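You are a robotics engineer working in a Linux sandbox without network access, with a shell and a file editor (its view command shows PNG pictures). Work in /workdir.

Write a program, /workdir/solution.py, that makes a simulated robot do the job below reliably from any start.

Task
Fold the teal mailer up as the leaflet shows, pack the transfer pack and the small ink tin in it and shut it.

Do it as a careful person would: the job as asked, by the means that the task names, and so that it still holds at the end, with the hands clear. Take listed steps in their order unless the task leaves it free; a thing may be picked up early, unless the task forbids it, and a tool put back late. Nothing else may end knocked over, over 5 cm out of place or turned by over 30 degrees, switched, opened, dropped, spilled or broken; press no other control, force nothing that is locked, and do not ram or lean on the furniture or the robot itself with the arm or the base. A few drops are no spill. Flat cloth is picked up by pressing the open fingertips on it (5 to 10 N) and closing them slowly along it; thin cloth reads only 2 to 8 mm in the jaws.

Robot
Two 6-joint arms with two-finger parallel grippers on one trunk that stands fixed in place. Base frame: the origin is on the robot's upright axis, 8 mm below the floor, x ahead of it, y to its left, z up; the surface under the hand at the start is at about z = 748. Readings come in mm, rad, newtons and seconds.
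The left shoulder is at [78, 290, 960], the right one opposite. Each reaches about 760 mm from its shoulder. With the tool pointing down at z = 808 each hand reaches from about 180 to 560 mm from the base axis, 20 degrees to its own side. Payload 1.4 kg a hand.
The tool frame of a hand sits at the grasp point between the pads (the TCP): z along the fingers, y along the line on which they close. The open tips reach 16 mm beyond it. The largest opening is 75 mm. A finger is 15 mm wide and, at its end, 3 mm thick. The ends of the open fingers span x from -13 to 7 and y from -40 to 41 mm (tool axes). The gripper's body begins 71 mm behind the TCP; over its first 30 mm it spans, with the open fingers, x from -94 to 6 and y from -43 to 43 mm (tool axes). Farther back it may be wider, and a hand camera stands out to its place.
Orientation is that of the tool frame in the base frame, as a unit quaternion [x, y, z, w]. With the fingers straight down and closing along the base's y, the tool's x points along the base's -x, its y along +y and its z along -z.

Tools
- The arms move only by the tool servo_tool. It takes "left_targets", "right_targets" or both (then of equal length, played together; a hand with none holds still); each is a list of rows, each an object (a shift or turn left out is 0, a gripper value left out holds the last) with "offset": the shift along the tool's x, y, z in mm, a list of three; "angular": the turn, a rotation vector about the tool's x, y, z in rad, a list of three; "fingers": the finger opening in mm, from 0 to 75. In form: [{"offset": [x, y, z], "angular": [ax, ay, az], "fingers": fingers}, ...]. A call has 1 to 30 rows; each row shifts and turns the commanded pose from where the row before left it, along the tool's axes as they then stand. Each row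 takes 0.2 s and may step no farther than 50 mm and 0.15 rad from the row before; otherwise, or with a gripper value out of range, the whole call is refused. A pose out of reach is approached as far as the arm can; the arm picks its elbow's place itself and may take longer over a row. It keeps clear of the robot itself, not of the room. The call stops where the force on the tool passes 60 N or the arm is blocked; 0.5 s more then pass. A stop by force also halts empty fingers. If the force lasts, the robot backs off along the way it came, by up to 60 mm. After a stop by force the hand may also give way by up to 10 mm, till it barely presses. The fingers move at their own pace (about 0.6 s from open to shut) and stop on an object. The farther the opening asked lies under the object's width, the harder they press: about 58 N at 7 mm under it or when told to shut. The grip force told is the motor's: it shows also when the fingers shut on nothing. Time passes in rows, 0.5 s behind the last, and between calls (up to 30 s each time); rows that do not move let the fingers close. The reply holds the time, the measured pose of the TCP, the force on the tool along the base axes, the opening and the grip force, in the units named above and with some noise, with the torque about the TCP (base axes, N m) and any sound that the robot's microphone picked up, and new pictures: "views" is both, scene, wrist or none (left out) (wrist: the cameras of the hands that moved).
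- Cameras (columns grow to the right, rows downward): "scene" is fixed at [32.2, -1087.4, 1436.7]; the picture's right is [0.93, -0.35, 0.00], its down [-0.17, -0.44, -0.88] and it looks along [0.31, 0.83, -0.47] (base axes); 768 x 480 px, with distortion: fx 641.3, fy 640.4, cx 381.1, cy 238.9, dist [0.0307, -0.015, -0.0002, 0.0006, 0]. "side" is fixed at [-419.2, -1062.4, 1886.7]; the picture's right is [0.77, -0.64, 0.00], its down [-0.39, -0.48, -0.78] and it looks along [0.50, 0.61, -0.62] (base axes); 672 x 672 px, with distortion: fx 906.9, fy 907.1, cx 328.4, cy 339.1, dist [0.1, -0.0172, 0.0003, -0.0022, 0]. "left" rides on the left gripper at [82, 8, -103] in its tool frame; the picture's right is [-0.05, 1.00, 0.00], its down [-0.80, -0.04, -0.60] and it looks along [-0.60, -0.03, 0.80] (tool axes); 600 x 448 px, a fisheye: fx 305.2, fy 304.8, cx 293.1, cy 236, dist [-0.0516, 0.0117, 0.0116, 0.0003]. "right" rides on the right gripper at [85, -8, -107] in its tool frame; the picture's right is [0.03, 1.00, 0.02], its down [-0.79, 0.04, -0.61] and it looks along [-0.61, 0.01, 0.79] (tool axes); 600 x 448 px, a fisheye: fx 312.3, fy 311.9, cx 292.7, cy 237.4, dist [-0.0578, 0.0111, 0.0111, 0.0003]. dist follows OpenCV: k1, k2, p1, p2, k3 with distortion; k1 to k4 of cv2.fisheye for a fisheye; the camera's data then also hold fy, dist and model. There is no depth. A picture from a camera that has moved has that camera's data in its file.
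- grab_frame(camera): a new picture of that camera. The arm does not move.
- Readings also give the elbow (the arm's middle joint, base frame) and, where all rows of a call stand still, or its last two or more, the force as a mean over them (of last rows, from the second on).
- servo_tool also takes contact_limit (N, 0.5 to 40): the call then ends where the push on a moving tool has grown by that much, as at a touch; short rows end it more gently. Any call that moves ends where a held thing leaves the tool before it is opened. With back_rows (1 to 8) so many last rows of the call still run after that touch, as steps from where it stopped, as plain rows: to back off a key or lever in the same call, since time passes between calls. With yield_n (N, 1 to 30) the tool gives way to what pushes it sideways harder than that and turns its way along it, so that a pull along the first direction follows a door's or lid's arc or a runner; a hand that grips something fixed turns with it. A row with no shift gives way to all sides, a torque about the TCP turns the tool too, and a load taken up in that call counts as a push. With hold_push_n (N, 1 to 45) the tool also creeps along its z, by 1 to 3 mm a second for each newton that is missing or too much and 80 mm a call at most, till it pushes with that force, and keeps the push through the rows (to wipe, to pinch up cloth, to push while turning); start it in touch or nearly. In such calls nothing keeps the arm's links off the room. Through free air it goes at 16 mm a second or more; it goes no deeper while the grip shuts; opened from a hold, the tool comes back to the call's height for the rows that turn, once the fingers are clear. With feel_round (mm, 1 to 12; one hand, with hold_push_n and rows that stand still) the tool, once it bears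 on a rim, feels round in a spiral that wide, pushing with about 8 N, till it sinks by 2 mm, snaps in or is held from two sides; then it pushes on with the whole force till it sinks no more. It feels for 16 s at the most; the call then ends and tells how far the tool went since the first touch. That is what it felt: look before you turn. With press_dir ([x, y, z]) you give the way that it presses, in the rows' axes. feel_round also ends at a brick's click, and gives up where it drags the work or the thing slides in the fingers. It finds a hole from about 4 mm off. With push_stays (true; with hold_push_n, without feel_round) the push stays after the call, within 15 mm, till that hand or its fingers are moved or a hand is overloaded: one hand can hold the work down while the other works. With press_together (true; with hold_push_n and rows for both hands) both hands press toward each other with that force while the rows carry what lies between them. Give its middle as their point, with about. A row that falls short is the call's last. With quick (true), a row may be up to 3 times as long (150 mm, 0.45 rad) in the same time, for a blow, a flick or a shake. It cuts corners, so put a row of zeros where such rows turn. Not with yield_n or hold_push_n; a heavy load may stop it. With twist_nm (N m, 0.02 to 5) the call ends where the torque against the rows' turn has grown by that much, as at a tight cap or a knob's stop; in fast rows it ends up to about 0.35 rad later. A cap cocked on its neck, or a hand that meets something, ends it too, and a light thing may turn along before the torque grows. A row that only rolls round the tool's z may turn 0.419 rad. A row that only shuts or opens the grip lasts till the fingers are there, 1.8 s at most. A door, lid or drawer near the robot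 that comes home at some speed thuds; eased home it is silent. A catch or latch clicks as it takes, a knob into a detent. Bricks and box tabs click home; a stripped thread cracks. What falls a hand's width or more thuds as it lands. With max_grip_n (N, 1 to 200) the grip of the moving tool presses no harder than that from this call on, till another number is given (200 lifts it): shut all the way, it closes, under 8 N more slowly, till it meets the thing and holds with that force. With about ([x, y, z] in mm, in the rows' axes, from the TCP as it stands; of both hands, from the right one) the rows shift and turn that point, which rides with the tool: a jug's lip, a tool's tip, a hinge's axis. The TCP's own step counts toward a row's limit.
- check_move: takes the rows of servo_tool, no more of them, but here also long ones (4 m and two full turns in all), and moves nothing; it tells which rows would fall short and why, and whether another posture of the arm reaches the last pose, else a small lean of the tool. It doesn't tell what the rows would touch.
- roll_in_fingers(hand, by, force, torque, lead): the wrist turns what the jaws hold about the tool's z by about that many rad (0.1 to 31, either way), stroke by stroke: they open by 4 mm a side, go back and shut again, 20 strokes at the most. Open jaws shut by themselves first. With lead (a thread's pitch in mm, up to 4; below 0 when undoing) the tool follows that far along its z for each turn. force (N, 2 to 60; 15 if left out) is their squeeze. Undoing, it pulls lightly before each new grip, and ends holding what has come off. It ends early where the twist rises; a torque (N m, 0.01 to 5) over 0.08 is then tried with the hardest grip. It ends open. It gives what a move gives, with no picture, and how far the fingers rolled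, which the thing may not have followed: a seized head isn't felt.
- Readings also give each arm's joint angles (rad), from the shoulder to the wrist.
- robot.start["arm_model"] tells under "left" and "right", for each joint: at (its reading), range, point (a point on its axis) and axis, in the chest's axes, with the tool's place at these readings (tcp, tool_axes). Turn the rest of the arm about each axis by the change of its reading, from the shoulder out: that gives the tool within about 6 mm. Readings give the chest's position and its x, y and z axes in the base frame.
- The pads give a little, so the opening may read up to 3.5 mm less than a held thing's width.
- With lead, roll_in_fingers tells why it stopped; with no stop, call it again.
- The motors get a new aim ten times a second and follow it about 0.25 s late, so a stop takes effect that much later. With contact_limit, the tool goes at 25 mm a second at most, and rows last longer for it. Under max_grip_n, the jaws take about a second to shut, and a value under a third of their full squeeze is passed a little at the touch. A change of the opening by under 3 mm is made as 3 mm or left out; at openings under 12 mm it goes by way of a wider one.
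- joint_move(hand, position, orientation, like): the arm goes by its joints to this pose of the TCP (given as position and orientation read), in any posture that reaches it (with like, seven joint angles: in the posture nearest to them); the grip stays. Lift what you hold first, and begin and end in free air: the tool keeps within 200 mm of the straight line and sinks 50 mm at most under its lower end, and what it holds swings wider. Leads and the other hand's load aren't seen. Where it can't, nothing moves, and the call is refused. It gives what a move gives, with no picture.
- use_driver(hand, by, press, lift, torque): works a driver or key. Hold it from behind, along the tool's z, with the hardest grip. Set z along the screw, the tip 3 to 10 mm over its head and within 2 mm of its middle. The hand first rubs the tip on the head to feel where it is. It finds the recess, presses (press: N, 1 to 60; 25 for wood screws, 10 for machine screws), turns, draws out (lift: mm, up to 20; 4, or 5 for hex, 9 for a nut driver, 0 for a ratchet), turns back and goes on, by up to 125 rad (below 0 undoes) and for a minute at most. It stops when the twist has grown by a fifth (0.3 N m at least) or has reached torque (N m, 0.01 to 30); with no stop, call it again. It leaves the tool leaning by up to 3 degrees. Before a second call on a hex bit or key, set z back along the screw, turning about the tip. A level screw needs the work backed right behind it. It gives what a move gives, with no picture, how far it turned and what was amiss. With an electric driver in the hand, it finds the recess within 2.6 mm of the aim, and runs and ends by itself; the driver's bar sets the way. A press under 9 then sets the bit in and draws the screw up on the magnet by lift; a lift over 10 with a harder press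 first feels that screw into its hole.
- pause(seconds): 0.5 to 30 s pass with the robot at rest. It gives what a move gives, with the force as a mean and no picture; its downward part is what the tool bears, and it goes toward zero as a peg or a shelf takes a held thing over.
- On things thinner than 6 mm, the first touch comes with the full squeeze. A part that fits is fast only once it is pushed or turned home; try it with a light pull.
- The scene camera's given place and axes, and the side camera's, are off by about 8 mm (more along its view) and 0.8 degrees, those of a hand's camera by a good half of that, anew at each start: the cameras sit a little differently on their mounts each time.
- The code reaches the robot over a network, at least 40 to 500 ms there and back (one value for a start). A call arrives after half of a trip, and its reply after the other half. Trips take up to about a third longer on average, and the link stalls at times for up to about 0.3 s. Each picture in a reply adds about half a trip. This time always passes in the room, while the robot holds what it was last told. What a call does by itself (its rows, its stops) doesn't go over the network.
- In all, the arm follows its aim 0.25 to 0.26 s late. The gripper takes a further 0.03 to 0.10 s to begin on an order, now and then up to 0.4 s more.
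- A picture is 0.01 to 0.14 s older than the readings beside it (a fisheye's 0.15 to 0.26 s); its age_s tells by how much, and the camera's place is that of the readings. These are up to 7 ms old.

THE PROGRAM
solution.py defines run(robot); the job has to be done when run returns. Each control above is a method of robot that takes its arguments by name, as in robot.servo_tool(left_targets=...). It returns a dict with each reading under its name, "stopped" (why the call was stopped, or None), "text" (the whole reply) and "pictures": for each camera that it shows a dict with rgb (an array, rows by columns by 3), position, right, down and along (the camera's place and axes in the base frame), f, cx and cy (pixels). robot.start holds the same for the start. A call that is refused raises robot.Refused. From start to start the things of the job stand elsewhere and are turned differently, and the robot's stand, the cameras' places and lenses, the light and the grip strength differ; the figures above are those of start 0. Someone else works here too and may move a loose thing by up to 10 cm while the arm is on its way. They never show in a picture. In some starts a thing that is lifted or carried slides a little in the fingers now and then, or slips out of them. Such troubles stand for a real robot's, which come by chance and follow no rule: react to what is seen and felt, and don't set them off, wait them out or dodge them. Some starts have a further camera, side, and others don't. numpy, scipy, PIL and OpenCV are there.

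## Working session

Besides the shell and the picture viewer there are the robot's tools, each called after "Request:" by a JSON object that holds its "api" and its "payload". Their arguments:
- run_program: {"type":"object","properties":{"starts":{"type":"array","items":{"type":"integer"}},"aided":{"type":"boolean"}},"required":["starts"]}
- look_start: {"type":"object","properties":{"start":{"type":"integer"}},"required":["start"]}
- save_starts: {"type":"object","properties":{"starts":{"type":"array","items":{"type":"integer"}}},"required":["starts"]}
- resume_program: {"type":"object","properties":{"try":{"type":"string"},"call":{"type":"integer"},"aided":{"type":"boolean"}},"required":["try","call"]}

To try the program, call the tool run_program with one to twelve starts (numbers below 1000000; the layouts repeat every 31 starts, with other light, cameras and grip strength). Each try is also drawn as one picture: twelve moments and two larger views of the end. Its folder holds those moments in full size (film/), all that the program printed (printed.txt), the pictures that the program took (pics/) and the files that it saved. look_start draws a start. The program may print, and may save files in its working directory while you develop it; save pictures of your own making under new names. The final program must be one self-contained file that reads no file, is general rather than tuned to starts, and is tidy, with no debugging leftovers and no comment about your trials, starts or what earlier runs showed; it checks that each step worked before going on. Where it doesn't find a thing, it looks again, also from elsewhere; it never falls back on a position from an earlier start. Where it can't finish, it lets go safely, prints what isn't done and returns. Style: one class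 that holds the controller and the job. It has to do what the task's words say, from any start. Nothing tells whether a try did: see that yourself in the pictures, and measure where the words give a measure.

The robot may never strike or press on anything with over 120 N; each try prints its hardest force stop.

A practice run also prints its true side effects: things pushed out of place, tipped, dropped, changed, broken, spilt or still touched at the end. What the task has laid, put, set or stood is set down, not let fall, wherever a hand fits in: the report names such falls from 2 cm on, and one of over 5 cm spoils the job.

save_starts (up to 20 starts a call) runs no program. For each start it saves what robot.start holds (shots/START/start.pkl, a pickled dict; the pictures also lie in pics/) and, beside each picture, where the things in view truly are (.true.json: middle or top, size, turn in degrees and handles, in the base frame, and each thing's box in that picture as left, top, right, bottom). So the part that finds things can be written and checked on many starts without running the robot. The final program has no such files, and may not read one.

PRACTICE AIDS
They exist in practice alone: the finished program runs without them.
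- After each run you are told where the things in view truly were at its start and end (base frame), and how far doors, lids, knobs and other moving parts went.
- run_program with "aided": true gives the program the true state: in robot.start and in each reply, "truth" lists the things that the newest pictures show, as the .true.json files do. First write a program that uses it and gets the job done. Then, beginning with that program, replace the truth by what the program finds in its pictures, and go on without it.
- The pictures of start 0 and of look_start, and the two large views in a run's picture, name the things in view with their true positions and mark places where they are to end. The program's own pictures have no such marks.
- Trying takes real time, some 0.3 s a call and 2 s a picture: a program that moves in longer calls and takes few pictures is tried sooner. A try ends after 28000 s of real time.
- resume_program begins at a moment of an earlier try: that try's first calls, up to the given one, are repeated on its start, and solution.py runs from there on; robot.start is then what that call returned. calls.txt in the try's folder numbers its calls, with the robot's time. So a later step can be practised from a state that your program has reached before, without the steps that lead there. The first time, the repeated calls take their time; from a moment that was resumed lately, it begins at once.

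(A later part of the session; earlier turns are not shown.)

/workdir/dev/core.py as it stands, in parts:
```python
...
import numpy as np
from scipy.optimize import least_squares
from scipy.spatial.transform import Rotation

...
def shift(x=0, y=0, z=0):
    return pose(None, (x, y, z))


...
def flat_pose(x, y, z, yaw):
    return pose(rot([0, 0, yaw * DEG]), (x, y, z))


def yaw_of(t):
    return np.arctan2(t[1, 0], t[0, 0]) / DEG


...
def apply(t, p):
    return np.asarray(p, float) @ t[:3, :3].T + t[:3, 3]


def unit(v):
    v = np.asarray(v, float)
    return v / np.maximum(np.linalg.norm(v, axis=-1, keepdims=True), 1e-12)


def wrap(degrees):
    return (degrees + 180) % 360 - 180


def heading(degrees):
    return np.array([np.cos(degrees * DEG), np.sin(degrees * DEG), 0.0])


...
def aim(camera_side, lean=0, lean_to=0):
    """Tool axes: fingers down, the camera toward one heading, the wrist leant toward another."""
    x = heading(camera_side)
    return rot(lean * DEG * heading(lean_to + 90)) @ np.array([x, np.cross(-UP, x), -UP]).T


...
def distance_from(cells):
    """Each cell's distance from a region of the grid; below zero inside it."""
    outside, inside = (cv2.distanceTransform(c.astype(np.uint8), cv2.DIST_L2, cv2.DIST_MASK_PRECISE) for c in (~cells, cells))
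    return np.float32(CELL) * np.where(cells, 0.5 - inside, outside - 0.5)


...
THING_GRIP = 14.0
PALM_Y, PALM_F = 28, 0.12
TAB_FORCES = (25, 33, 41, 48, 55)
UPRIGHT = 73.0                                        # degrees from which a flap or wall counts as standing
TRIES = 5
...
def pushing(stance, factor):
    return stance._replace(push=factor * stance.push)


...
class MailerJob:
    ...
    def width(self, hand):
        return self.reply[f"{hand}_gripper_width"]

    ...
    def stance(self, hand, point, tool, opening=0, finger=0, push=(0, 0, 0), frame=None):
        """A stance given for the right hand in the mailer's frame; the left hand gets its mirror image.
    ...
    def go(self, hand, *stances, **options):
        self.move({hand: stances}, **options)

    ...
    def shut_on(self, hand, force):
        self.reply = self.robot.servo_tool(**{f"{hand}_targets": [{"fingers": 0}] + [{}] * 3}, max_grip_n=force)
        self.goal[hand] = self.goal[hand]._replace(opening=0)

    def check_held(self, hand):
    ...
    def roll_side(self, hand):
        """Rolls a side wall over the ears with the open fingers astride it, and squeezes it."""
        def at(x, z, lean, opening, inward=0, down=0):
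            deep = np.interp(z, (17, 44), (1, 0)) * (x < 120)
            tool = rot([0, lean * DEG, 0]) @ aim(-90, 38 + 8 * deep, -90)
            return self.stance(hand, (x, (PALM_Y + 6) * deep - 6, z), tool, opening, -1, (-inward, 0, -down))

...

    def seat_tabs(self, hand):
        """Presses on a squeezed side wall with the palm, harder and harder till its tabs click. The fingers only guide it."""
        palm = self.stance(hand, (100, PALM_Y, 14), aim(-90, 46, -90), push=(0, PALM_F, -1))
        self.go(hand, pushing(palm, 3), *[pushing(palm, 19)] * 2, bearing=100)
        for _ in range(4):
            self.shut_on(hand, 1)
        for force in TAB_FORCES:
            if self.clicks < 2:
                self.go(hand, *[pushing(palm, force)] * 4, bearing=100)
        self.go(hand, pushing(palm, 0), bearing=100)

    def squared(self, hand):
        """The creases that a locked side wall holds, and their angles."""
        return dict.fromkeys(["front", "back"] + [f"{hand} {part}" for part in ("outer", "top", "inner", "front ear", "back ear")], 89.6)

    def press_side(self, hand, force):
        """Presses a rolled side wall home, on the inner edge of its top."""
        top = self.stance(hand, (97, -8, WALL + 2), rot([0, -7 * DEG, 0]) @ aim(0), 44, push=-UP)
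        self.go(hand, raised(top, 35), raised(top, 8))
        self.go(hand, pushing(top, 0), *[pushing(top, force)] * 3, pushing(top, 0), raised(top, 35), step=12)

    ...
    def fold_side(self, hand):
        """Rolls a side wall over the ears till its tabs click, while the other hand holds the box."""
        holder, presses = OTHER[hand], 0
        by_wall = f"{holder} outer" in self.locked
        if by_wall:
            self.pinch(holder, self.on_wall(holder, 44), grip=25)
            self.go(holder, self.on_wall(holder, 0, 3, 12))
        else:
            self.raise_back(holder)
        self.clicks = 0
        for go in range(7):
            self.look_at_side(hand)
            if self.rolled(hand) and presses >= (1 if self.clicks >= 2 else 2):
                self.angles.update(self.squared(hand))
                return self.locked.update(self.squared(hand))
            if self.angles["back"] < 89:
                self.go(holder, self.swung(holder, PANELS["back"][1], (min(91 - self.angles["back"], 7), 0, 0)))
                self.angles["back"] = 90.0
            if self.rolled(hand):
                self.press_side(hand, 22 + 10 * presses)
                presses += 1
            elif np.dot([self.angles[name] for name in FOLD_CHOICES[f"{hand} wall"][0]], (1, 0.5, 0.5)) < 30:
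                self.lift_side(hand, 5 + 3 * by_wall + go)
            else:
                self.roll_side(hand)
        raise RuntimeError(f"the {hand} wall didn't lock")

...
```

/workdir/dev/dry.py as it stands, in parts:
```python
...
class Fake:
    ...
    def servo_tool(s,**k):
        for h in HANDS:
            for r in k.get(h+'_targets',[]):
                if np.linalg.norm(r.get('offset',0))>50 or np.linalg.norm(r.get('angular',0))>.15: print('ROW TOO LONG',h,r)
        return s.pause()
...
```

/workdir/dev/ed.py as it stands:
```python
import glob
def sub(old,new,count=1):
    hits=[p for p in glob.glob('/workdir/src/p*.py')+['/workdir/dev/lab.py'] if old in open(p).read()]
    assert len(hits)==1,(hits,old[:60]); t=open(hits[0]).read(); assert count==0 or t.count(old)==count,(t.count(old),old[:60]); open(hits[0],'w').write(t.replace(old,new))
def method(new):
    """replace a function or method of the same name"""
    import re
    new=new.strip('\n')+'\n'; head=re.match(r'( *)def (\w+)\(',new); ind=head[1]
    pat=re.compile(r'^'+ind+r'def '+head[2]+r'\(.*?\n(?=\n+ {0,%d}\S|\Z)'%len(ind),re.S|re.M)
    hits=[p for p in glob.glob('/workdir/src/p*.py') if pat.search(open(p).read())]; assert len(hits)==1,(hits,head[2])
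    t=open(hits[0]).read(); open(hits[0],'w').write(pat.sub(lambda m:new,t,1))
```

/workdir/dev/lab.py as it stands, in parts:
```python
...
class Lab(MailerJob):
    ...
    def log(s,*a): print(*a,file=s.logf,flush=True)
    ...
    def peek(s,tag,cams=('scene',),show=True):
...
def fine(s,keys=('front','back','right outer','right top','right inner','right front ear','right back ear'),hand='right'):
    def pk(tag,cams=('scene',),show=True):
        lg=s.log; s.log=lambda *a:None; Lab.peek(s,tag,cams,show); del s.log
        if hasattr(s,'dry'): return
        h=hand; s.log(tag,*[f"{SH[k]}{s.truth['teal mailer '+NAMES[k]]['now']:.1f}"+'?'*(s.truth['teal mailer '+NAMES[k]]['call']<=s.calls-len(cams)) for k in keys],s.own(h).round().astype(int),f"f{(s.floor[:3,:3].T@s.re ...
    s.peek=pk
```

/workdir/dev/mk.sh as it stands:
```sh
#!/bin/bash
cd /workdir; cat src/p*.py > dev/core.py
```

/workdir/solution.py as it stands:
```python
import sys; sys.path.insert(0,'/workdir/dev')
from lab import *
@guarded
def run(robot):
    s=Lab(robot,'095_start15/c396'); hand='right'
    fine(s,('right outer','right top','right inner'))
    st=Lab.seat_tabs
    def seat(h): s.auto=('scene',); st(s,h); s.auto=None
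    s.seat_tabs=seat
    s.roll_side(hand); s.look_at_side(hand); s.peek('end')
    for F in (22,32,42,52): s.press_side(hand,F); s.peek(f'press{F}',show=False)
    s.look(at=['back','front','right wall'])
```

```bash
cd /workdir && tail -32 runs/111*/calls.txt | cut -c1-170 | head -16; tail -22 runs/108*/calls.txt | cut -c1-170 | head -8; for r in 104 105 106 107; do echo $r; cut -c1-100 runs/$r*/log.txt | head -12; sed -n '16,24p' runs/$r*/solution.py | cut -c1-170; done
```

```text
395 674.2 s pause
396 674.3 s grab_frame
397 677.8 s servo_tool
398 681.5 s servo_tool
399 686.2 s servo_tool
400 688.7 s servo_tool
401 691.2 s servo_tool
402 691.3 s grab_frame
403 692.8 s servo_tool
404 694.2 s servo_tool
405 695.7 s servo_tool
406 697.1 s servo_tool
407 698.9 s servo_tool
408 699.0 s grab_frame
409 701.0 s servo_tool
410 701.1 s grab_frame
403 695.1 s servo_tool
404 697.1 s servo_tool
405 699.0 s servo_tool
406 700.8 s servo_tool
407 700.9 s grab_frame
408 701.1 s grab_frame
409 703.6 s servo_tool
410 703.7 s grab_frame
104
1 run Ro89.8 Rt69.7 Ri107.2 [97 17 12] f[-2 -4 23] w12
2 run Ro89.8 Rt69.8 Ri107.2 [98 18 12] f[ 2 -6 25] w13
3 run Ro89.8 Rt69.7 Ri107.3 [98 18 12] f[ 3 -6 25] w14
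4 run Ro89.8 Rt69.7 Ri107.6 [99 19 13] f[-1 -8 23] w11
5 run Ro89.8 Rt69.7 Ri107.6 [99 19 13] f[ 1 -7 25] w15
6 run Ro89.9 Rt69.4 Ri108.4 [100  19  13] f[ 3 -9 26] w16
   KEY stopped in row 2 (right hand) the held thing left the tool; the commanded pose is now the mea
7 run Ro89.8 Rt69.6 Ri108.6 [98 20 12] f[-3 -5 22] w13
8 run Ro89.8 Rt69.6 Ri108.6 [98 20 12] f[-3 -5 22] w13
9 run Ro89.8 Rt69.9 Ri108.3 [96 20 13] f[-3 -1 17] w13
10 run Ro89.8 Rt68.7 Ri107.6 [96 22 16] f[-2  0 -2] w13
11 withdraw Ro89.8 Rt68.7 Ri107.6 [96 22 15] f[-2  0 -1] w13
    s.auto=('scene',)
    self.go(hand, at(107, 14, 0, 14, 0, 3), *[at(107, 14, 0, 14, 0, 20)]*2,bearing=92)
    for a in (2,4,6,8,10,6,2):
        self.go(hand, *[at(107+a, 14, -a, 14, 0, 20)]*2,bearing=92)
    self.go(hand, at(107, 14, 0, 14),bearing=92)
    self.withdraw(hand)
105
1 run Ro90.3 Rt64.7 Ri115.1 [99 19 15] f[-2  0  0] w9 g18
2 run Ro90.3 Rt64.7 Ri115.1 [99 18 13] f[ 1 -2 10] w9 g18
3 run Ro90.3 Rt65.0 Ri114.8 [99 18 12] f[ 1 -4 19] w9 g17
4 run Ro90.3 Rt66.1 Ri113.8 [99 16 11] f[ 1 -2 27] w9 g18
5 run Ro90.0 Rt69.2 Ri110.8 [102  13   5] f[ 2 -5 33] w10 g7
6 run Ro90.0 Rt69.3 Ri110.7 [99 21 15] f[ 0 -1  0] w10 g7
7 run Ro89.7 Rt65.5 Ri109.2 [97 22 16] f[-1 -1 -1] w16 g0
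8 run Ro90.3 Rt65.0 Ri114.8 [99 22 16] f[-1  0  0] w9 g24
9 run Ro90.3 Rt65.1 Ri114.8 [99 21 15] f[-1 -2  9] w9 g24
10 run Ro90.3 Rt65.5 Ri114.4 [99 21 13] f[ 1 -3 16] w9 g24
11 run Ro90.3 Rt65.7 Ri114.2 [99 20 12] f[ 0 -3 26] w9 g24
12 run Ro90.2 Rt66.1 Ri113.8 [102  15   6] f[ 1 -3 32] w9 g24
    s.auto=('scene',)
    for g in (6,12):
        self.go(hand, *[at(101, 16, -1, 0)]*8,max_grip_n=g)
        for d in (8,16,24,32,0):
            self.go(hand, *[at(101, 15, -1, 0, 0, d)]*3,bearing=120)
        if s.clicks>=2: break
        self.go(hand, *[at(108, 16, -1, 16)]*3)
    self.withdraw(hand)
106
1 run Ro90.4 Rt60.2 Ri119.4 [99 17 11] f[-7  2 25] w8 g54
0 1 Ro90.2 Rt64.5 Ri115.3 [99 17 11] f[-6 -1 26] w9 g6
0 1 Ro90.0 Rt67.5 Ri112.5 [98 19 12] f[-3 -2 24] w9 g5
0 200 Ro90.0 Rt68.2 Ri111.9 [98 19 12] f[-5 -2 22] w9 g54
9 200 Ro89.7 Rt69.7 Ri106.9 [97 19 12] f[ 0 -3 24] w12 g21
0 200 Ro89.9 Rt70.2 Ri109.9 [98 20 12] f[ 1 -3 22] w9 g46
10 200 Ro89.9 Rt69.4 Ri109.1 [98 20 12] f[ 3 -5 23] w11 g4
0 200 Ro90.0 Rt69.8 Ri110.3 [98 20 12] f[ 2 -4 22] w9 g54
11 200 Ro89.7 Rt70.7 Ri104.0 [96 20 12] f[ 3 -3 24] w14 g26
0 200 Ro90.0 Rt69.8 Ri110.3 [98 20 12] f[ 2 -4 22] w9 g54
12 200 Ro89.6 Rt71.6 Ri102.3 [95 20 12] f[ 2 -3 23] w14 g22
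   KEY stopped in row 7 (right hand) the held thing left the tool; the commanded pose is now the mea
    s.auto=('scene',)
    self.go(hand, at(100, 14, 0, 0, 0, 3),*[at(100, 14, 0, 0, 0, 19)]*3,bearing=100)
    for f,g in ((0,1),(0,1),(0,200),(9,200),(0,200),(10,200),(0,200),(11,200),(0,200),(12,200)):
        s.reply=s.robot.servo_tool(right_targets=[{'fingers':f},{},{},{}],max_grip_n=g); s.peek(f'{f} {g}',show=False)
    self.go(hand, at(100, 14, 0, 0),bearing=100)
    self.withdraw(hand)
107
1 run Ro90.3 Rt60.5 Ri119.1 [99 16 10] f[-7  1 25] w9 g55
0 1 Ro90.2 Rt64.7 Ri115.1 [98 18 11] f[-4 -1 26] w9 g5
0 1 Ro90.0 Rt67.3 Ri112.6 [98 18 11] f[-5 -1 25] w9 g5
0 1 Ro90.0 Rt68.5 Ri111.5 [98 19 12] f[-4 -2 23] w9 g5
0 1 Ro90.0 Rt69.0 Ri111.0 [98 19 12] f[-3 -2 22] w9 g6
0 1 Ro90.0 Rt69.1 Ri110.9 [98 19 12] f[-3 -2 22] w9 g5
2 run Ro89.9 Rt69.9 Ri110.2 [99 16  8] f[-1 -2 27] w9 g5
3 run Ro90.0 Rt69.6 Ri110.5 [98 21 14] f[-1 -4  7] w9 g6
4 run Ro89.9 Rt70.1 Ri109.9 [99 17  9] f[-1 -3 27] w9 g5
5 run Ro90.0 Rt69.3 Ri110.7 [98 22 15] f[ 1 -2 -2] w9 g5
6 run Ro89.9 Rt70.0 Ri110.0 [99 17 10] f[ 0 -1 28] w9 g5
7 run Ro89.9 Rt70.3 Ri109.7 [99 20 12] f[ 2 -5 24] w10 g6
    s.auto=('scene',)
    self.go(hand, at(100, 14, 0, 0, 0, 3),*[at(100, 14, 0, 0, 0, 19)]*3,bearing=100)
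    for f,g in ((0,1),)*5:
        s.reply=s.robot.servo_tool(right_targets=[{'fingers':f},{},{},{}],max_grip_n=g); s.peek(f'{f} {g}',show=False)
    for d in (24,6,24,0,24):
        self.go(hand, *[at(100, 14, 0, 0, 0, d)]*3,bearing=100,max_grip_n=1)
    for a in (-3,3,0):
        self.go(hand, *[at(100-a, 14, a, 0, 0, 22)]*3,bearing=100,max_grip_n=1)
    self.go(hand, at(100, 14, 0, 0),bearing=100)
```

```bash
cd /workdir && cat > dev/p.py <<'E'
import sys; sys.path.insert(0,'/workdir/dev')
from lab import *
@guarded
def run(robot):
    s=Lab(robot,'095_start15/c396'); hand='right'
    fine(s,('right outer','right top','right inner'))
    pl=Lab.play
    def play(s,plans,o):
        r=pl(s,plans,o); s.log([round(x[0].get('fingers',-1),1) for x in plans.get(hand,[])],o,s.width(hand),s.reply['right_grasp_force']); return r
    Lab.play=play
    def seat(self,h):
        palm = self.stance(hand, (100, PALM_Y, 14), aim(-90, 46, -90), push=(0, PALM_F, -1))
        self.go(hand, pushing(palm, 3), *[pushing(palm, 19)] * 2, bearing=100)
        s.peek('a',('right',))
        for f,g in ((0,1),(0,1),(0,200),(0,1),(0,5),(4,1),(0,1),(0,1)):
            s.reply=s.robot.servo_tool(right_targets=[{'fingers':f},{},{},{}],max_grip_n=g); s.peek(f'{f} {g}',show=False)
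        s.log(s.reply.get('text','')[-600:])
        self.go(hand, pushing(palm, 0), bearing=100)
    Lab.seat_tabs=seat
    s.roll_side(hand)
E
cp dev/p.py solution.py; python3 dev/dry.py | grep -v card; cat /tmp/dry/err.txt; rm -f /tmp/dry/err.txt
```

```text
8 dry donecat: /tmp/dry/err.txt: No such file or directory
```

Request:
{"api": "resume_program", "payload": {"try": "095_start15", "call": 396, "aided": true}}

```text
start 15: the program ran to its end; ended at 715 s after 25 calls; force stops 0; side effects: order box left back ear is still touched; picture: runs/112_start15/film.png
truly, at the start (base frame, mm): teal mailer middle [477.0, -197.0, 743.0], turned 61.0 degrees; transfer pack middle [359.0, 434.0, 751.0], turned 127.0 degrees; teal mailer inside top [474.0, -195.0, 745.0], turned 61.0 degrees; small ink tin middle [537.0, -493.0, 751.0], turned -179.0 degrees; teal mailer left back ear middle [335.0, -263.0, 743.0], turned to 0.0 degrees (shut 90.0, open 0.0); teal mailer left lid wing middle [259.0, -207.0, 743.0], turned to 0.0 degrees (shut 90.0, open 0.0); teal mailer back wall middle [396.0, -151.0, 743.0], turned to -0.0 degrees (shut 90.0, open 0.0); teal mailer left outer wall middle [412.0, -315.0, 743.0], turned to 0.0 degrees (shut 90.0, open 0.0); teal mailer lid middle [317.0, -107.0, 743.0], turned to -0.0 degrees (shut 90.0, open 0.0); teal mailer left wall top middle [395.0, -345.0, 743.0], turned to 0.0 degrees (shut 90.0, open 0.0); teal mailer left inner wall middle [378.0, -375.0, 743.0], turned to 0.0 degrees (shut 90.0, open 0.0); teal mailer tuck flap middle [240.0, -64.0, 743.0], turned to -0.0 degrees (shut 90.0, open 0.0); teal mailer left front ear middle [495.0, -353.0, 743.0], turned to -0.0 degrees (shut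 90.0, open 0.0); teal mailer right lid wing middle [372.0, -6.0, 743.0], turned to 0.0 degrees (shut 90.0, open 0.0); teal mailer front wall middle [558.0, -242.0, 743.0], turned to 0.0 degrees (shut 90.0, open 0.0); teal mailer right back ear middle [460.0, -41.0, 743.0], turned to 0.0 degrees (shut 90.0, open 0.0)
truly, at the end (base frame, mm): teal mailer middle [400.0, 8.0, 743.0], turned -88.0 degrees; transfer pack middle [359.0, 434.0, 751.0], turned 127.0 degrees; teal mailer inside top [404.0, 9.0, 745.0], turned -88.0 degrees; small ink tin middle [537.0, -493.0, 751.0], turned -179.0 degrees; teal mailer left back ear middle [430.0, 108.0, 773.0], turned to 92.3 degrees (shut 90.0, open 0.0); teal mailer right inner wall middle [404.0, -98.0, 810.0], turned to 69.2 degrees (shut 90.0, open 0.0); teal mailer left outer wall middle [395.0, 143.0, 743.0], turned to 0.6 degrees (shut 90.0, open 0.0); teal mailer right wall top middle [405.0, -128.0, 800.0], turned to 40.7 degrees (shut 90.0, open 0.0); teal mailer left front ear middle [361.0, 109.0, 775.0], turned to 85.6 degrees (shut 90.0, open 0.0); teal mailer right front ear middle [368.0, -95.0, 775.0], turned to 85.8 degrees (shut 90.0, open 0.0); teal mailer right outer wall middle [405.0, -112.0, 770.0], turned to 57.2 degrees (shut 90.0, open 0.0); teal mailer left wall top middle [394.0, 178.0, 744.0], turned to 0.0 degrees (shut 90.0, open 0.0); teal mailer right back ear middle [437.0, -90.0, 773.0], turned to 89.4 degrees (shut 90.0, open 0.0); teal mailer left lid wing middle [478.0, 106.0, 868.0], turned to 83.6 degrees (shut 90.0, open 0.0); teal mailer back wall middle [461.0, 11.0, 775.0], turned to 91.4 degrees (shut 90.0, open 0.0); teal mailer left inner wall middle [392.0, 212.0, 744.0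], turned to -0.0 degrees (shut 90.0, open 0.0)
truly, parts that move: teal mailer left back ear turns from 90 (shut) to 0 (open) degrees: 0 at the start, 0 to 93.2 on the way, 92.3 at the end; teal mailer left lid wing turns from 90 (shut) to 0 (open) degrees: 0 at the start, 0 to 83.6 on the way, 83.6 at the end; teal mailer back wall turns from 90 (shut) to 0 (open) degrees: -0 at the start, -0 to 91.6 on the way, 91.4 at the end; teal mailer left outer wall turns from 90 (shut) to 0 (open) degrees: 0 at the start, 0 to 0.7 on the way, 0.6 at the end; teal mailer lid turns from 90 (shut) to 0 (open) degrees: -0 at the start, -41.3 to -0 on the way, -41.3 at the end; teal mailer left wall top turns from 90 (shut) to 0 (open) degrees: 0 at the start, 0 to 0 on the way, 0 at the end; teal mailer left inner wall turns from 90 (shut) to 0 (open) degrees: 0 at the start, 0 to 0 on the way, -0 at the end; teal mailer tuck flap turns from 90 (shut) to 0 (open) degrees: -0 at the start, -0 to -0 on the way, -0 at the end
```

```bash
cd /workdir && ./L
```

```text
112_start15
[4.2, 8.3, 12.5, 16.7, 20.8, 25.0, 29.2, 33.3, 37.5, 41.7, 45.8, 50.0, -1, -1] {} 50.3 0.1
[-1, -1, -1, -1, -1, -1, 54.5, -1, -1, 59.0, -1, 62.0, -1, -1, -1] {} 62.0 0.1
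[-1, -1, -1, -1, 57.7, -1, 53.0, -1, 47.0, -1, 41.0, -1, 35.0, -1, -1, -1, 30.0] {} 30.4 1.4
[-1, 24.0, 18.0, 12.0, 6.0, 0.0, -1, -1, -1] {} 8.6 53.6
[-1, -1, -1, -1, -1, -1, -1, -1, -1] {} 8.2 53.9
a Ro90.3 Rt60.7 Ri118.9 [99 23 11] f[-5 -1 24] w8 g54
0 1 Ro90.1 Rt65.9 Ri113.9 [98 24 12] f[-4 -2 25] w9 g6
0 1 Ro90.0 Rt68.3 Ri111.7 [98 24 12] f[-5 -4 22] w9 g6
0 200 Ro90.0 Rt69.0 Ri111.1 [98 24 12] f[-4 -3 23] w9 g54
0 1 Ro90.0 Rt69.1 Ri110.9 [98 24 12] f[-4 -3 22] w9 g5
0 5 Ro90.0 Rt69.2 Ri110.8 [98 24 12] f[-3 -4 23] w9 g6
4 1 Ro90.0 Rt69.5 Ri110.5 [98 24 12] f[-3 -5 23] w9 g6
0 1 Ro89.9 Rt69.8 Ri110.3 [98 25 12] f[-2 -5 25] w9 g5
0 1 Ro89.9 Rt70.2 Ri109.9 [98 25 12] f[-2 -4 23] w9 g5
0.0, 2.29, -0.374, 2.091, 0.532]
left_elbow: [186.1, 210.1, 1187.1]
right_position: [422.0, -89.5, 765.9]
right_orientation: [-0.01, 0.924, 0.03, 0.381]
right_contact_force: [-4.5, 1.7, 22.8]
right_mean force: [-3.91, 2.41, 23.62]
right_ft_torque: [-0.49, 1.76, -0.65]
right_gripper_width: 9.0
right_grasp_force: 5.2
right_joint angles: [0.627, 0.555, 0.0, 2.267, -0.387, 1.941, 0.468]
right_elbow: [189.0, -207.1, 1183.9]
right joints allow a turn about the tool's z of: [1.571, -2.618]
chest position: [-0.5, 0.0, 960.1]
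chest axes: [[1.0, 0.0, 0.0006], [0.0, 1.0, -0.0001], [-0.0006, 0.0001, 1.0]]
[-1, -1, -1, -1, -1, -1, -1] {} 9.4 5.6
[-1] {} 9.4 6.0
[19.9, 30.4, -1, -1, -1, -1] {'max_grip_n': 200} 30.4 0.0
```

```bash
cd /workdir && python3 - <<'E'
import sys; sys.path.insert(0,'/workdir/dev')
from ed import *
sub("PALM_Y, PALM_F = 28, 0.12\nTAB_FORCES = (25, 33, 41, 48, 55)\n","TAB_FORCES = (22, 30, 38, 45, 51, 51, 51)                 # the pushes that are tried in turn on a side wall's tabs\n".replace("     #"," #"))
sub("(PALM_Y + 6) * deep","34 * deep")
method('''
    def seat_tabs(self, hand):
        """Presses on a squeezed side wall with the palm, harder and harder till its tabs click. The fingers only guide it."""
        palm = self.stance(hand, (100, 28, 14), aim(-90, 46, -90), push=(0, 0.12, -1))
        self.go(hand, pushing(palm, 3), *[pushing(palm, 19)] * 2, bearing=100)
        for count in range(12):
            self.shut_on(hand, 1)
            if count and self.reply[f"{hand}_grasp_force"] < 12:
                break
        for force in TAB_FORCES:
            if self.clicks < 2:
                self.go(hand, *[pushing(palm, force)] * 7, bearing=100)
        self.go(hand, pushing(palm, 0), bearing=100)
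''')
sub('''        self.reply = self.robot.servo_tool(**{f"{hand}_targets": [{"fingers": 0}] + [{}] * 3}, max_grip_n=force)
        self.goal[hand] = self.goal[hand]._replace(opening=0)
''','''        state = self.aimed[hand], self.lag[hand], self.command[hand], self.goal[hand]._replace(opening=0)
        self.play({hand: [({"fingers": 0}, state)] + [({}, state)] * 3}, {"max_grip_n": force})
''')
sub("self.press_side(hand, 22 + 10 * presses)","self.press_side(hand, 26 if self.clicks >= 2 else 38 + 13 * presses)")
E
cat dev/t10.py dev/t9.py; python3 dev/t10.py 095_start20; cut -c1-200 runs/095_start20/log.txt
```

```text
import sys,glob,pickle; sys.path.insert(0,'/workdir/dev')
from core import *
for f in sorted(glob.glob(f'/workdir/runs/{sys.argv[1]}/v*_left.pkl')):
    v=pickle.load(open(f,'rb'))
    if v['tag']=='find_blank':
        m=v['truth']['teal mailer']; print(f[-12:-9],'meant',v['floor'][:2,3].astype(int),round(yaw_of(v['floor'])),'true',m['centre'][:2],m['yaw'],v['truth'][PACK]['centre'][:2])
import sys; sys.path.insert(0,'/workdir/dev')
from lab import *
def replay(run):
    n=int(run.split('start')[1]); V=load_views(run); S=[v for v in V if v['tag']=='survey']
    class R: start=pickle.load(open(f'/workdir/shots/{n}/start.pkl','rb')); Refused=ValueError
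    s=MailerJob(R); it=iter(S)
    def view(h): v=next(it); s.joints=lambda h:v['joints']; return {**v,'pose':s.camera(h,v['joints'],s.errors[h])}
    s.view=view; s.jump=s.look_out=lambda *a:None; s.survey(); return s,V
if __name__=='__main__':
  s,V=replay(sys.argv[1]); L=[v for v in V if v['tag']=='slide' and v['hand']=='left']; print(s.target[:2,3],yaw_of(s.target))
  pickle.dump((s.floor,s.target,s.ground,s.room),open('/workdir/dev/chart%s.pkl'%sys.argv[1].split('start')[1],'wb'))
  sh=[s.chain[h]['point'][0] for h in HANDS]; ims=[]
  for v in L[:3]:
    P=plan_strokes(v['floor'],s.target,sh,s.ground,s.room,CAGES&False); P=[(SEATS[list(n)],p) for n,p in P]
    print([(n[:,:2].astype(int).tolist(),p[-1][:2,3].astype(int).tolist(),round(yaw_of(p[-1]))) for n,p in P])
    im=cv2.resize(np.dstack([(s.ground>0)*120+(s.ground>22)*60,(s.room>0)*120+(s.room>45)*60,(s.room>0)*120]).astype(np.uint8),None,fx=3,fy=3)
    px=lambda p:tuple(int(a) for a in ((p[:2]-GRID_CORNER)/2)[::-1])
    if P:
        for pl,c in((P[0][1][0],(0,0,0)),(P[0][1][-1],(255,255,255))):
            for p in apply(pl,EDGE_POINT): cv2.circle(im,px(p),1,c,-1)
        for pl in P[0][1]:
            for p in apply(pl,P[0][0][:,:3]): cv2.circle(im,px(p),3,(0,0,255),-1)
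    ims.append(im[50:470,200:650])
  montage(ims,3)
037 meant [516  14] 37 true [531.0, 23.0] 40.0 [506.0, 417.0]
047 meant [505 -52] 18 true [530.0, -31.0] 25.0 [506.0, 417.0]
057 meant [566 -15] 43 true [530.0, -31.0] 26.0 [506.0, 417.0]
067 meant [490 -66] 43 true [513.0, -46.0] 33.0 [506.0, 417.0]
077 meant [419 -46] 33 true [451.0, -38.0] 35.0 [506.0, 417.0]
087 meant [414 -75] 52 true [437.0, -62.0] 44.0 [506.0, 417.0]
097 meant [489 -53] 44 true [498.0, -51.0] 49.0 [506.0, 417.0]
107 meant [530 -36] 49 true [536.0, -37.0] 55.0 [506.0, 417.0]
117 meant [467 -60] 10 true [483.0, -43.0] 20.0 [506.0, 417.0]
127 meant [439 -78] 37 true [459.0, -63.0] 35.0 [506.0, 417.0]
137 meant [477 -66] 12 true [467.0, -54.0] 28.0 [506.0, 417.0]
147 meant [426 -91] 45 true [444.0, -73.0] 43.0 [506.0, 417.0]
157 meant [491 -60] 42 true [478.0, -67.0] 46.0 [506.0, 417.0]
167 meant [510 -57] 46 true [489.0, -63.0] 47.0 [506.0, 417.0]
rake
set_aside
slide [[95,244],[-163,-67]]>18
slide [[50,200],[-163,67]]>43
slide [[114,128],[50,-92]]>43
slide [[114,128],[-163,-67]]>33
slide [[114,128],[50,-92]]>52
slide [[114,128],[-163,-67]]>44
slide [[114,128],[-163,-67]]>49
slide [[95,244],[-163,-67]]>10
slide [[152,199],[50,-92]]>37
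slide [[95,244],[-163,-67]]>12
slide [[152,199],[50,-92]]>45
slide [[114,128],[-163,-67]]>42
slide [[114,128],[-163,-67]]>46
```

```bash
cd /tmp && python3 /workdir/dev/t9.py 095_start20; sed -n 175,311p /workdir/src/p20_vision.py
```

```text
[400.   0.] -90.0
[([[95, 244], [-114, 128]], [511, -52], 18), ([[-114, 128], [-50, -92]], [542, -63], 0), ([[95, 244], [-163, -67]], [482, -63], 0), ([[-114, 128], [163, -67]], [470, -43], -44), ([[-163, 67], [163, -67]], [400, 0], -90)]
[([[95, 244], [-114, 128]], [532, -43], 25), ([[114, 128], [-163, -67]], [457, -54], 3), ([[-114, 128], [-50, -92]], [504, -97], -32), ([[-163, 67], [163, -67]], [400, 0], -90)]
[([[95, 244], [-114, 128]], [531, -43], 25), ([[114, 128], [-163, -67]], [458, -54], 3), ([[-114, 128], [-50, -92]], [504, -97], -32), ([[-163, 67], [163, -67]], [400, 0], -90)]
            cv2.fillConvexPoly(shape, np.round(corners[:, ::-1] * 16).astype(np.int32), 1.0, shift=4)
        _, score, _, (column, row) = cv2.minMaxLoc(cv2.matchTemplate(evidence, shape / shape.sum(), cv2.TM_CCORR))
        if score > best[0]:
            best = (score, flat_pose(*grid[row, column], yaw))
    return best[::-1]


def sight_blank(view, floor, rough):
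    """The camera's pose in the flat blank's frame, with a weight matrix; None if the blank doesn't fit."""
    fit = fit_mailer([view], floor, dict.fromkeys(PANELS, 0.0), [1e-3] * 4, slack=(4, 25),
                     reaches=(30, 22, 14, 8, 5, 3, 2, 2) if rough else (16, 10, 5, 3, 2, 2))
    if fit["count"] < 70 or fit["share"] < 0.65:
        return None
    covariance = fit["covariance"][4:10, 4:10] + np.diag([(0.15 * DEG) ** 2] * 3 + [0.7 ** 2] * 3)
    return inv(floor) @ fit["cameras"][0], np.linalg.cholesky(np.linalg.inv(covariance)).T


# ------------------------------------------------------------------ the table and the things on it

Thing = namedtuple("Thing", "centre yaw length width")
PACK, TIN = "transfer pack", "small ink tin"
THING_HEIGHT = 18.0
THING_SIZES = {PACK: ((84, 124), (43, 69), (0.85, 1.01)), TIN: ((41, 68), (40, 65), (0.68, 0.89))}  # length, width, fill


def on_plane(view, uv, z):
    """Where the rays through a fisheye's pixels meet a level plane."""
    xy = (uv - (view["cx"], view["cy"])) / (view["f"], view["fy"])
    angles = np.linspace(0, 1.4, 100)
    angle = np.interp(np.linalg.norm(xy, axis=1), angles * np.polyval([*view["dist"][::-1], 1], angles ** 2), angles)
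    rays = np.c_[unit(xy) * np.sin(angle)[:, None], np.cos(angle)] @ view["pose"][:3, :3].T
    return view["pose"][:3, 3] + rays * (z - view["pose"][2, 3]) / np.minimum(rays[:, 2:], -0.05)


def off_table_colour(view, z):
    """How each pixel's two hues and its brightness differ from the bare table's; the table stays within 1."""
    def terms(uv):
        u, v = np.moveaxis((uv - (view["cx"], view["cy"])) / view["f"], -1, 0)
        return np.stack([np.full(u.shape, 5.0), u, v, u * u, u * v, v * v], -1)

    red, green, blue = np.moveaxis(np.log(view["rgb"] + 8), -1, 0)
    colour = np.dstack([(red - green) / 0.06, (green - blue) / 0.09, green / 1.8])
    grid = table_grid(z, 10.0).reshape(-1, 3)
    grid = grid[(np.abs(grid[:, 0] - 480) < 220) & (np.abs(grid[:, 1]) < 650) & (unit(view["pose"][:3, 3] - grid)[:, 2] > 0.4)]
    uv = project(view, grid)
    uv = uv[(sample(view["clear"], uv) > 0.99) & (sample(view["teal"], uv) < 0.1)]
    if len(uv) < 30:
        return np.zeros(colour.shape)
    seen, a, shading = sample(colour, uv), terms(uv), np.zeros((6, 3))
    few = seen[::1 + len(seen) // 300]
    usual = few[(np.linalg.norm(few[:, None] - few, axis=2) < 0.5).sum(1).argmax()]
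    for _ in range(4):
        near = np.linalg.norm(seen - usual - a @ shading, axis=1) < 0.8
        shading = np.linalg.solve(a[near].T @ a[near] + 2 * np.eye(6), a[near].T @ (seen[near] - usual))
    off = colour - usual - terms(np.dstack(np.indices(red.shape)[::-1])) @ shading
    off[..., :2] /= 1 - 1.8 * np.clip(off[..., 2:], -0.6, 0)    # shadows have a hue of their own
    return off


def disc(size):
    return cv2.getStructuringElement(cv2.MORPH_ELLIPSE, (size, size))


def things_in(view, z):
    """The pack and the tin, where they show whole in a hand's picture, lying at a height."""
    odd = (np.linalg.norm(off_table_colour(view, z), axis=2) > 1.05) & (view["teal"] < 0.17)
    odd = cv2.morphologyEx(odd.astype(np.uint8), cv2.MORPH_OPEN, disc(3))
    contours = cv2.findContours(cv2.morphologyEx(odd, cv2.MORPH_CLOSE, disc(5)), cv2.RETR_LIST, cv2.CHAIN_APPROX_NONE)[0]
    for contour in contours:
        if cv2.contourArea(on_plane(view, contour[:, 0], z)[:, :2].astype(np.float32)) < 14000:
            cv2.drawContours(odd, [contour], 0, 1, -1)
    count, labels, stats, _ = cv2.connectedComponentsWithStats(cv2.morphologyEx(odd, cv2.MORPH_OPEN, disc(9)))
    found = {}
    for label in np.flatnonzero((stats[:, 4] > 250) & (stats[:, 4] < 45000)):
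        uv = cv2.findContours((labels == label).astype(np.uint8), cv2.RETR_EXTERNAL, cv2.CHAIN_APPROX_NONE)[0][0][:, 0]
        foot, top = (cv2.convexHull(on_plane(view, uv, z + h)[:, :2].astype(np.float32)) for h in (2, THING_HEIGHT))
        area, outline = cv2.intersectConvexConvex(foot, top)
        if area < 900 or sample(view["clear"], uv).mean() < 0.9:
            continue
        centre, sides, yaw = cv2.minAreaRect(outline)
        for name, limits in THING_SIZES.items():
            if all(low < x < high for x, (low, high) in zip((max(sides), min(sides), area / np.prod(sides)), limits)):
                found.setdefault(name, []).append(Thing(np.r_[centre, z], yaw + 90 * (sides[1] > sides[0]), max(sides), min(sides)))
    return found


def draw_blank(floors):
    """The cells of the table's grid that the flat blank covers at any of some places."""
    grid = table_grid(0, CELL)
    cells = np.zeros(grid.shape[:2], np.uint8)
    for floor in floors:
        for _, _, _, outline in PANELS.values():
            corners = (outline @ floor[:2, :2].T + floor[:2, 3] - grid[0, 0, :2]) / CELL
            cv2.fillConvexPoly(cells, np.round(corners[:, ::-1] * 16).astype(np.int32), 1, shift=4)
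    return cells > 0


def distance_from(cells):
    """Each cell's distance from a region of the grid; below zero inside it."""
    outside, inside = (cv2.distanceTransform(c.astype(np.uint8), cv2.DIST_L2, cv2.DIST_MASK_PRECISE) for c in (~cells, cells))
    return np.float32(CELL) * np.where(cells, 0.5 - inside, outside - 0.5)


def look_up(chart, points):
    cells = (np.asarray(points)[..., 1::-1] - GRID_CORNER[::-1]) / CELL
    return sample(chart, cells.reshape(-1, *cells.shape[-2:])).reshape(cells.shape[:-1])


def behind_edge(grid, votes):
    """How far each cell lies behind the table's near edge: the straight line that best parts the votes for and against."""
    near, lines = (np.abs(grid[..., 1]) < 600) & (np.abs(grid[..., 0] - 350) < 250), []
    for turn in range(-40, 41):
        depth = grid @ heading(turn)
        order = np.argsort(depth[near])
        before = np.cumsum(votes[near][order])
        lines.append((before.min(), depth - depth[near][order][before.argmin()]))
    return min(lines, key=lambda line: line[0])[1]


def chart_table(views, floor, things):
    """Two charts of the table: how far each cell is from its edge, and from whatever else stands on it."""
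    grid = table_grid(floor[2, 3] - HALF_CARD, CELL)
    votes = np.zeros(grid.shape[:2])
    for view in views:
        uv, steep = project(view, grid), unit(view["pose"][:3, 3] - grid)[..., 2]
        bare = sample(np.linalg.norm(off_table_colour(view, grid[0, 0, 2]), axis=2).astype(np.float32), uv) < 1.05
        votes += np.where(bare, 1.0, -0.7) * (sample(view["clear"], uv) > 0.99) * steep ** 2
    bare = cv2.morphologyEx((votes > 0).astype(np.uint8), cv2.MORPH_CLOSE, disc(5))
    loose = distance_from(draw_blank([floor])) < 14
    for thing in things:
        loose |= np.linalg.norm(grid - thing.centre, axis=2) < thing.length / 2 + 35
    behind = behind_edge(grid, np.clip(votes, -1, 1) * ~loose)
    bare[behind < 0] = 0
    labels = cv2.connectedComponents(cv2.morphologyEx(bare | loose, cv2.MORPH_OPEN, disc(9)))[1]
    free = labels == np.median(labels[loose])
    top = cv2.fillConvexPoly(np.zeros_like(bare), cv2.convexHull(cv2.findNonZero(bare * (free & ~loose))), 1) > 0
    return distance_from(~top), distance_from((behind > 70) & ~free)
```

View /workdir/v/a.png

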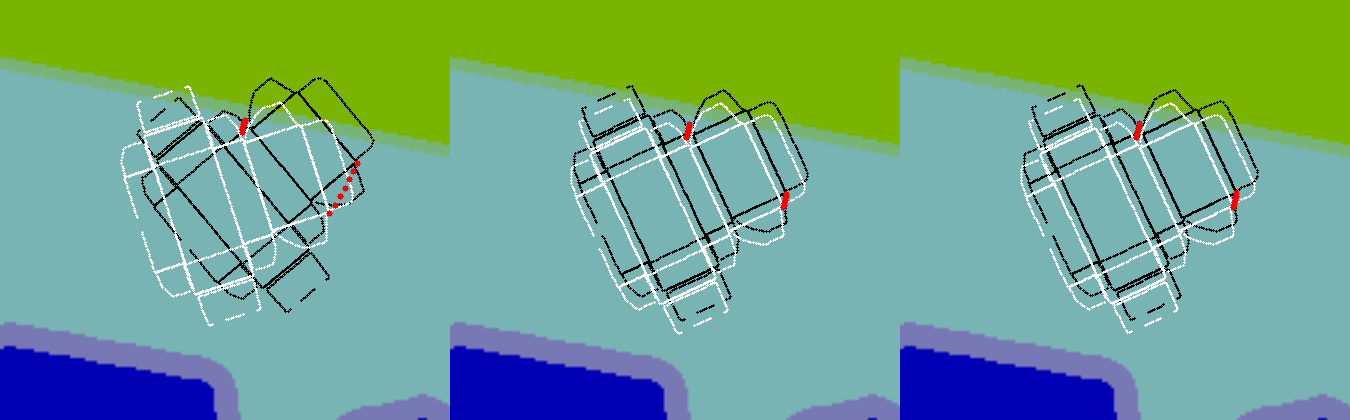

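View /workdir/runs/095_start20/film.png

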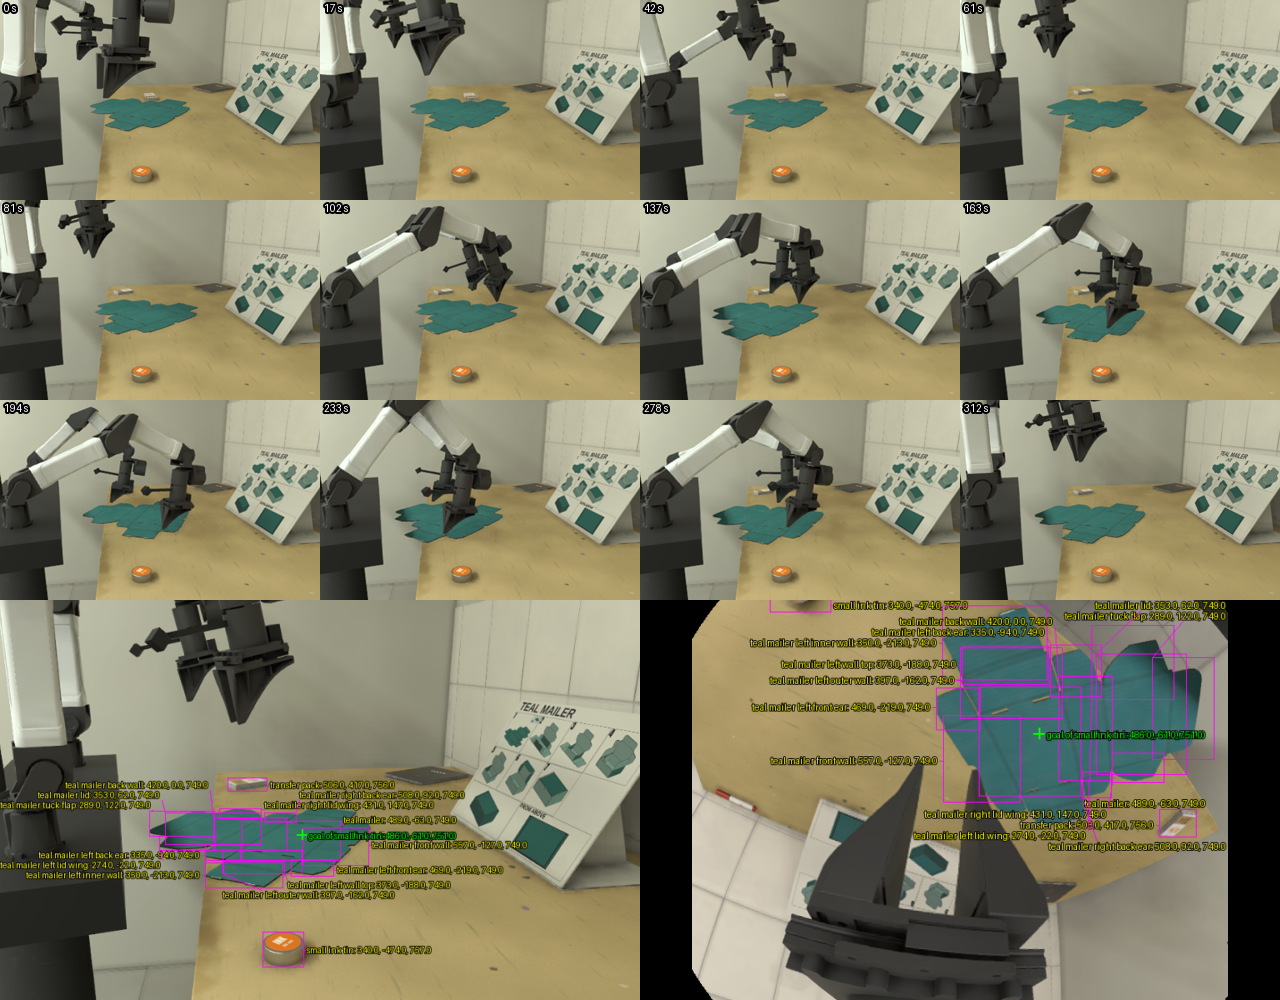

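```bash
cd /workdir && mkdir -p dev/old && cp -r src dev/old/src_112 && cat > src/p22_strokes.py <<'E'


# ------------------------------------------------------------------ sliding the flat blank

MIDDLE = shift(y=55)                                  # of the smallest circle round the blank
RIM = EDGE_POINT[np.linalg.norm(EDGE_POINT - MIDDLE[:3, 3], axis=1) > 190][::4]
# The blank's inside corners: where a fingertip sits, the heading of its way out, and the spread of pushes that it takes.
SEATS = np.array([(s * x, y, -HALF_CARD, 90 - s * (90 - out), spread) for s in (1, -1) for x, y, out, spread in (
    (114, 128, 20, 53), (163, 67, 45, 33), (163, -67, -45, 33), (95, 244, 36, 24))])
WAYS_OUT = np.array([heading(out) for out in SEATS[:, 3]])
FACING = (unit(SEATS[:, None, :3] - SEATS[:, :3]) * WAYS_OUT[:, None]).sum(2) > np.cos(SEATS[:, 4:] * DEG)
CAGES = np.argwhere(FACING & FACING.T)                # two fingertips in such a pair of seats carry the blank along
STRIDE = np.array([16.0, 16.0, 5.0])                  # of the lattice of places (x, y, yaw) on which strokes are planned


def middle_of(floor):
    return np.r_[(floor @ MIDDLE)[:2, 3], yaw_of(floor)]


def carried(points, states):
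    """Where points of the blank get to with its middle at some places."""
    turn = np.exp(1j * DEG * states[..., 2:])
    xy = states[..., :1] + 1j * states[..., 1:2] + turn * ((points - MIDDLE[:3, 3]) @ (1, 1j, 0))
    return np.moveaxis(np.stack([xy.real, xy.imag], -1), -2, 0)


def sliding_lean(reach):
    """How far a hand on the table leans toward its shoulder, at some distance from it."""
    return np.interp(reach, (380, 465, 490, 570, 625), (-10, 0, 8, 28, 36))


def cage_margins(states, shoulders, ground, room):
    """For each cage and each place of the blank: the room that the hands have to spare, and how far each has to reach.

    A fingertip either slides on the table or hangs beyond its edge.
    """
    tips = carried(SEATS[:, :3] + 6 * WAYS_OUT, states)
    free = np.min([tips[..., 0] - 200, np.abs(look_up(ground, tips)) - 24, look_up(room, tips) - 45], 0)
    spare, reaches, wrists = [], [], []
    for shoulder, seats in zip(shoulders, CAGES.T):
        reach = np.linalg.norm(tips - shoulder[:2], axis=-1)
        spare.append(np.min([(625 - reach) / 2, reach - 190, free], 0)[seats])
        reaches.append(reach[seats])
        wrists.append((tips + unit(tips - shoulder[:2]) * (80 - 3.4 * sliding_lean(reach))[..., None])[seats])
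    x, y = np.moveaxis(wrists[0] - wrists[1], -1, 0)
    return np.min([y + np.minimum(np.abs(x) / 4, 50) - 130, *spare], 0), np.array(reaches)


def plan_strokes(floor, target, shoulders, ground, room, doubts):
    """Strokes that slide the blank to a place, or as near as can be: for each, its cage and the places on its way."""
    lattice = np.moveaxis(np.mgrid[-18:9, -24:25, 0:72], 0, -1)
    states = middle_of(floor) + STRIDE * lattice
    spare, reach = cage_margins(states, shoulders, ground, room)
    least = min(8, *(look_up(room, apply(place, RIM)).min() - 8 for place in (floor, target)))
    spare = np.minimum(spare, np.minimum(look_up(room, carried(RIM, states)).min(0) - least, look_up(ground, states) - 60))
    spare[:, 0] = spare[:, :, 0] = 0

    # The graph's nodes: the blank at a place, in a cage or (after all those) let go of.
    numbers, count = np.arange(spare.size).reshape(spare.shape), spare[0].size
    spare, reach = spare.ravel(), reach.reshape(2, -1)
    caged = np.flatnonzero(spare > 0)
    loose, risk = spare.size + caged % count, 12 / (4 + spare[caged])
    edges = [(loose, caged, 14 * (1 + risk + 2 * doubts[caged // count])), (caged, loose, risk)]
    for step in np.mgrid[-1:2, -1:2, -1:2].reshape(3, -1).T:
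        to = np.roll(numbers, step, (1, 2, 3)).ravel()[caged]
        jamming = np.maximum(reach[:, to] - reach[:, caged], 0) * np.maximum(reach[:, to] - 440, 0) ** 2    # pushed outward, leaning
        edges.append([a[spare[to] > 0] for a in (caged, to, np.linalg.norm(step) * (1 + risk) + jamming.sum(0) / 8000)])
    tails, heads, costs = map(np.concatenate, zip(*edges))
    graph = csr_matrix((costs, (tails, heads)), shape=[spare.size + count] * 2)
    effort, before = dijkstra(graph, indices=spare.size + np.abs(lattice).sum(-1).argmin(), return_predecessors=True)

    states = states.reshape(-1, 3)
    left = middle_of(target) - states
    left[:, 2] = wrap(left[:, 2])
    node, strokes = spare.size + np.argmin(effort[spare.size:] + 45 * np.linalg.norm(left / STRIDE, axis=1)), []
    while (node := before[node]) >= 0:
        cage, way = node // count, []
        while node < spare.size:
            node, way = before[node], [node % count] + way
        last, way = left[way[-1]], states[way]
        way[-1] += last * (np.abs(last) < STRIDE).all()
        way[:, 2] = np.unwrap(way[:, 2], period=360)
        for _ in range(3):
            way[1:-1] = (way[:-2] + 2 * way[1:-1] + way[2:]) / 4
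        strokes.insert(0, (cage, [flat_pose(x, y, floor[2, 3], yaw) @ inv(MIDDLE) for x, y, yaw in way]))
    return strokes
E
python3 - <<'E'
import sys; sys.path.insert(0,'/workdir/dev')
from ed import *
sub("from scipy.optimize import least_squares\n","from scipy.ndimage import map_coordinates\nfrom scipy.sparse import csr_matrix\nfrom scipy.sparse.csgraph import dijkstra\n")
method('''
def look_up(chart, points):
    return map_coordinates(chart, np.moveaxis((np.asarray(points)[..., :2] - GRID_CORNER) / CELL, -1, 0), order=1, mode="nearest")
''')
sub("return distance_from(~top), distance_from((behind > 70) & ~free)","return distance_from(~top), distance_from(((behind > 70) & ~free) | (grid[..., 0] < TRUNK[1][0]))")
E
grep -n least_squares src/*; cat dev/t11.py; for d in runs/*; do ls $d/v00[0-9]_*.pkl >/dev/null 2>&1 && echo -n "${d##*/} "; done
```

```text
import sys; sys.path.insert(0,'/workdir/dev')
from t9 import *
ims=[]
for run in sys.argv[1:]:
    try: s,V=replay(run)
    except StopIteration: print(run,'short'); continue
    P=plan_strokes(s.floor,s.target,[s.chain[h]['point'][0] for h in HANDS],s.ground,s.room,CAGES&False)
    print(run,s.target[:2,3],yaw_of(s.target),[(SEATS[list(n),:2].astype(int).tolist(),p[-1][:2,3].astype(int).tolist(),round(yaw_of(p[-1]))) for n,p in P])
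    g=table_grid(s.table(),CELL); acc=0; W=1e-6
    for v in s.views:
        v={**v,'pose':s.camera(v['hand'],v['joints'],s.errors[v['hand']])}; uv=project(v,g); w=(sample(v['clear'],uv)>.99)*unit(v['pose'][:3,3]-g)[...,2]**6; acc=acc+w[...,None]*sample(v['rgb'],uv); W=W+w
    im=cv2.resize((acc/W[...,None])[...,::-1].astype(np.uint8),None,fx=2,fy=2)
    for m,c in((s.ground>0,(255,0,0)),(s.room>0,(0,0,255))): cv2.drawContours(im,cv2.findContours(cv2.resize(m.astype(np.uint8),None,fx=2,fy=2),cv2.RETR_LIST,1)[0],-1,c,1)
    cv2.putText(im,run,(5,20),0,.5,(255,255,255)); ims.append(im[:330])
montage(ims,3)
062_start19 062_start20 063_start19 063_start20 064_start5 065_start5 075_start12 075_start20 075_start8 084_start1 084_start12 084_start2 084_start20 091_start0 091_start20 091_start9 092_start1 092_start15 092_start20 092_start27 095_start15 095_start20 095_start27 095_start9 
```

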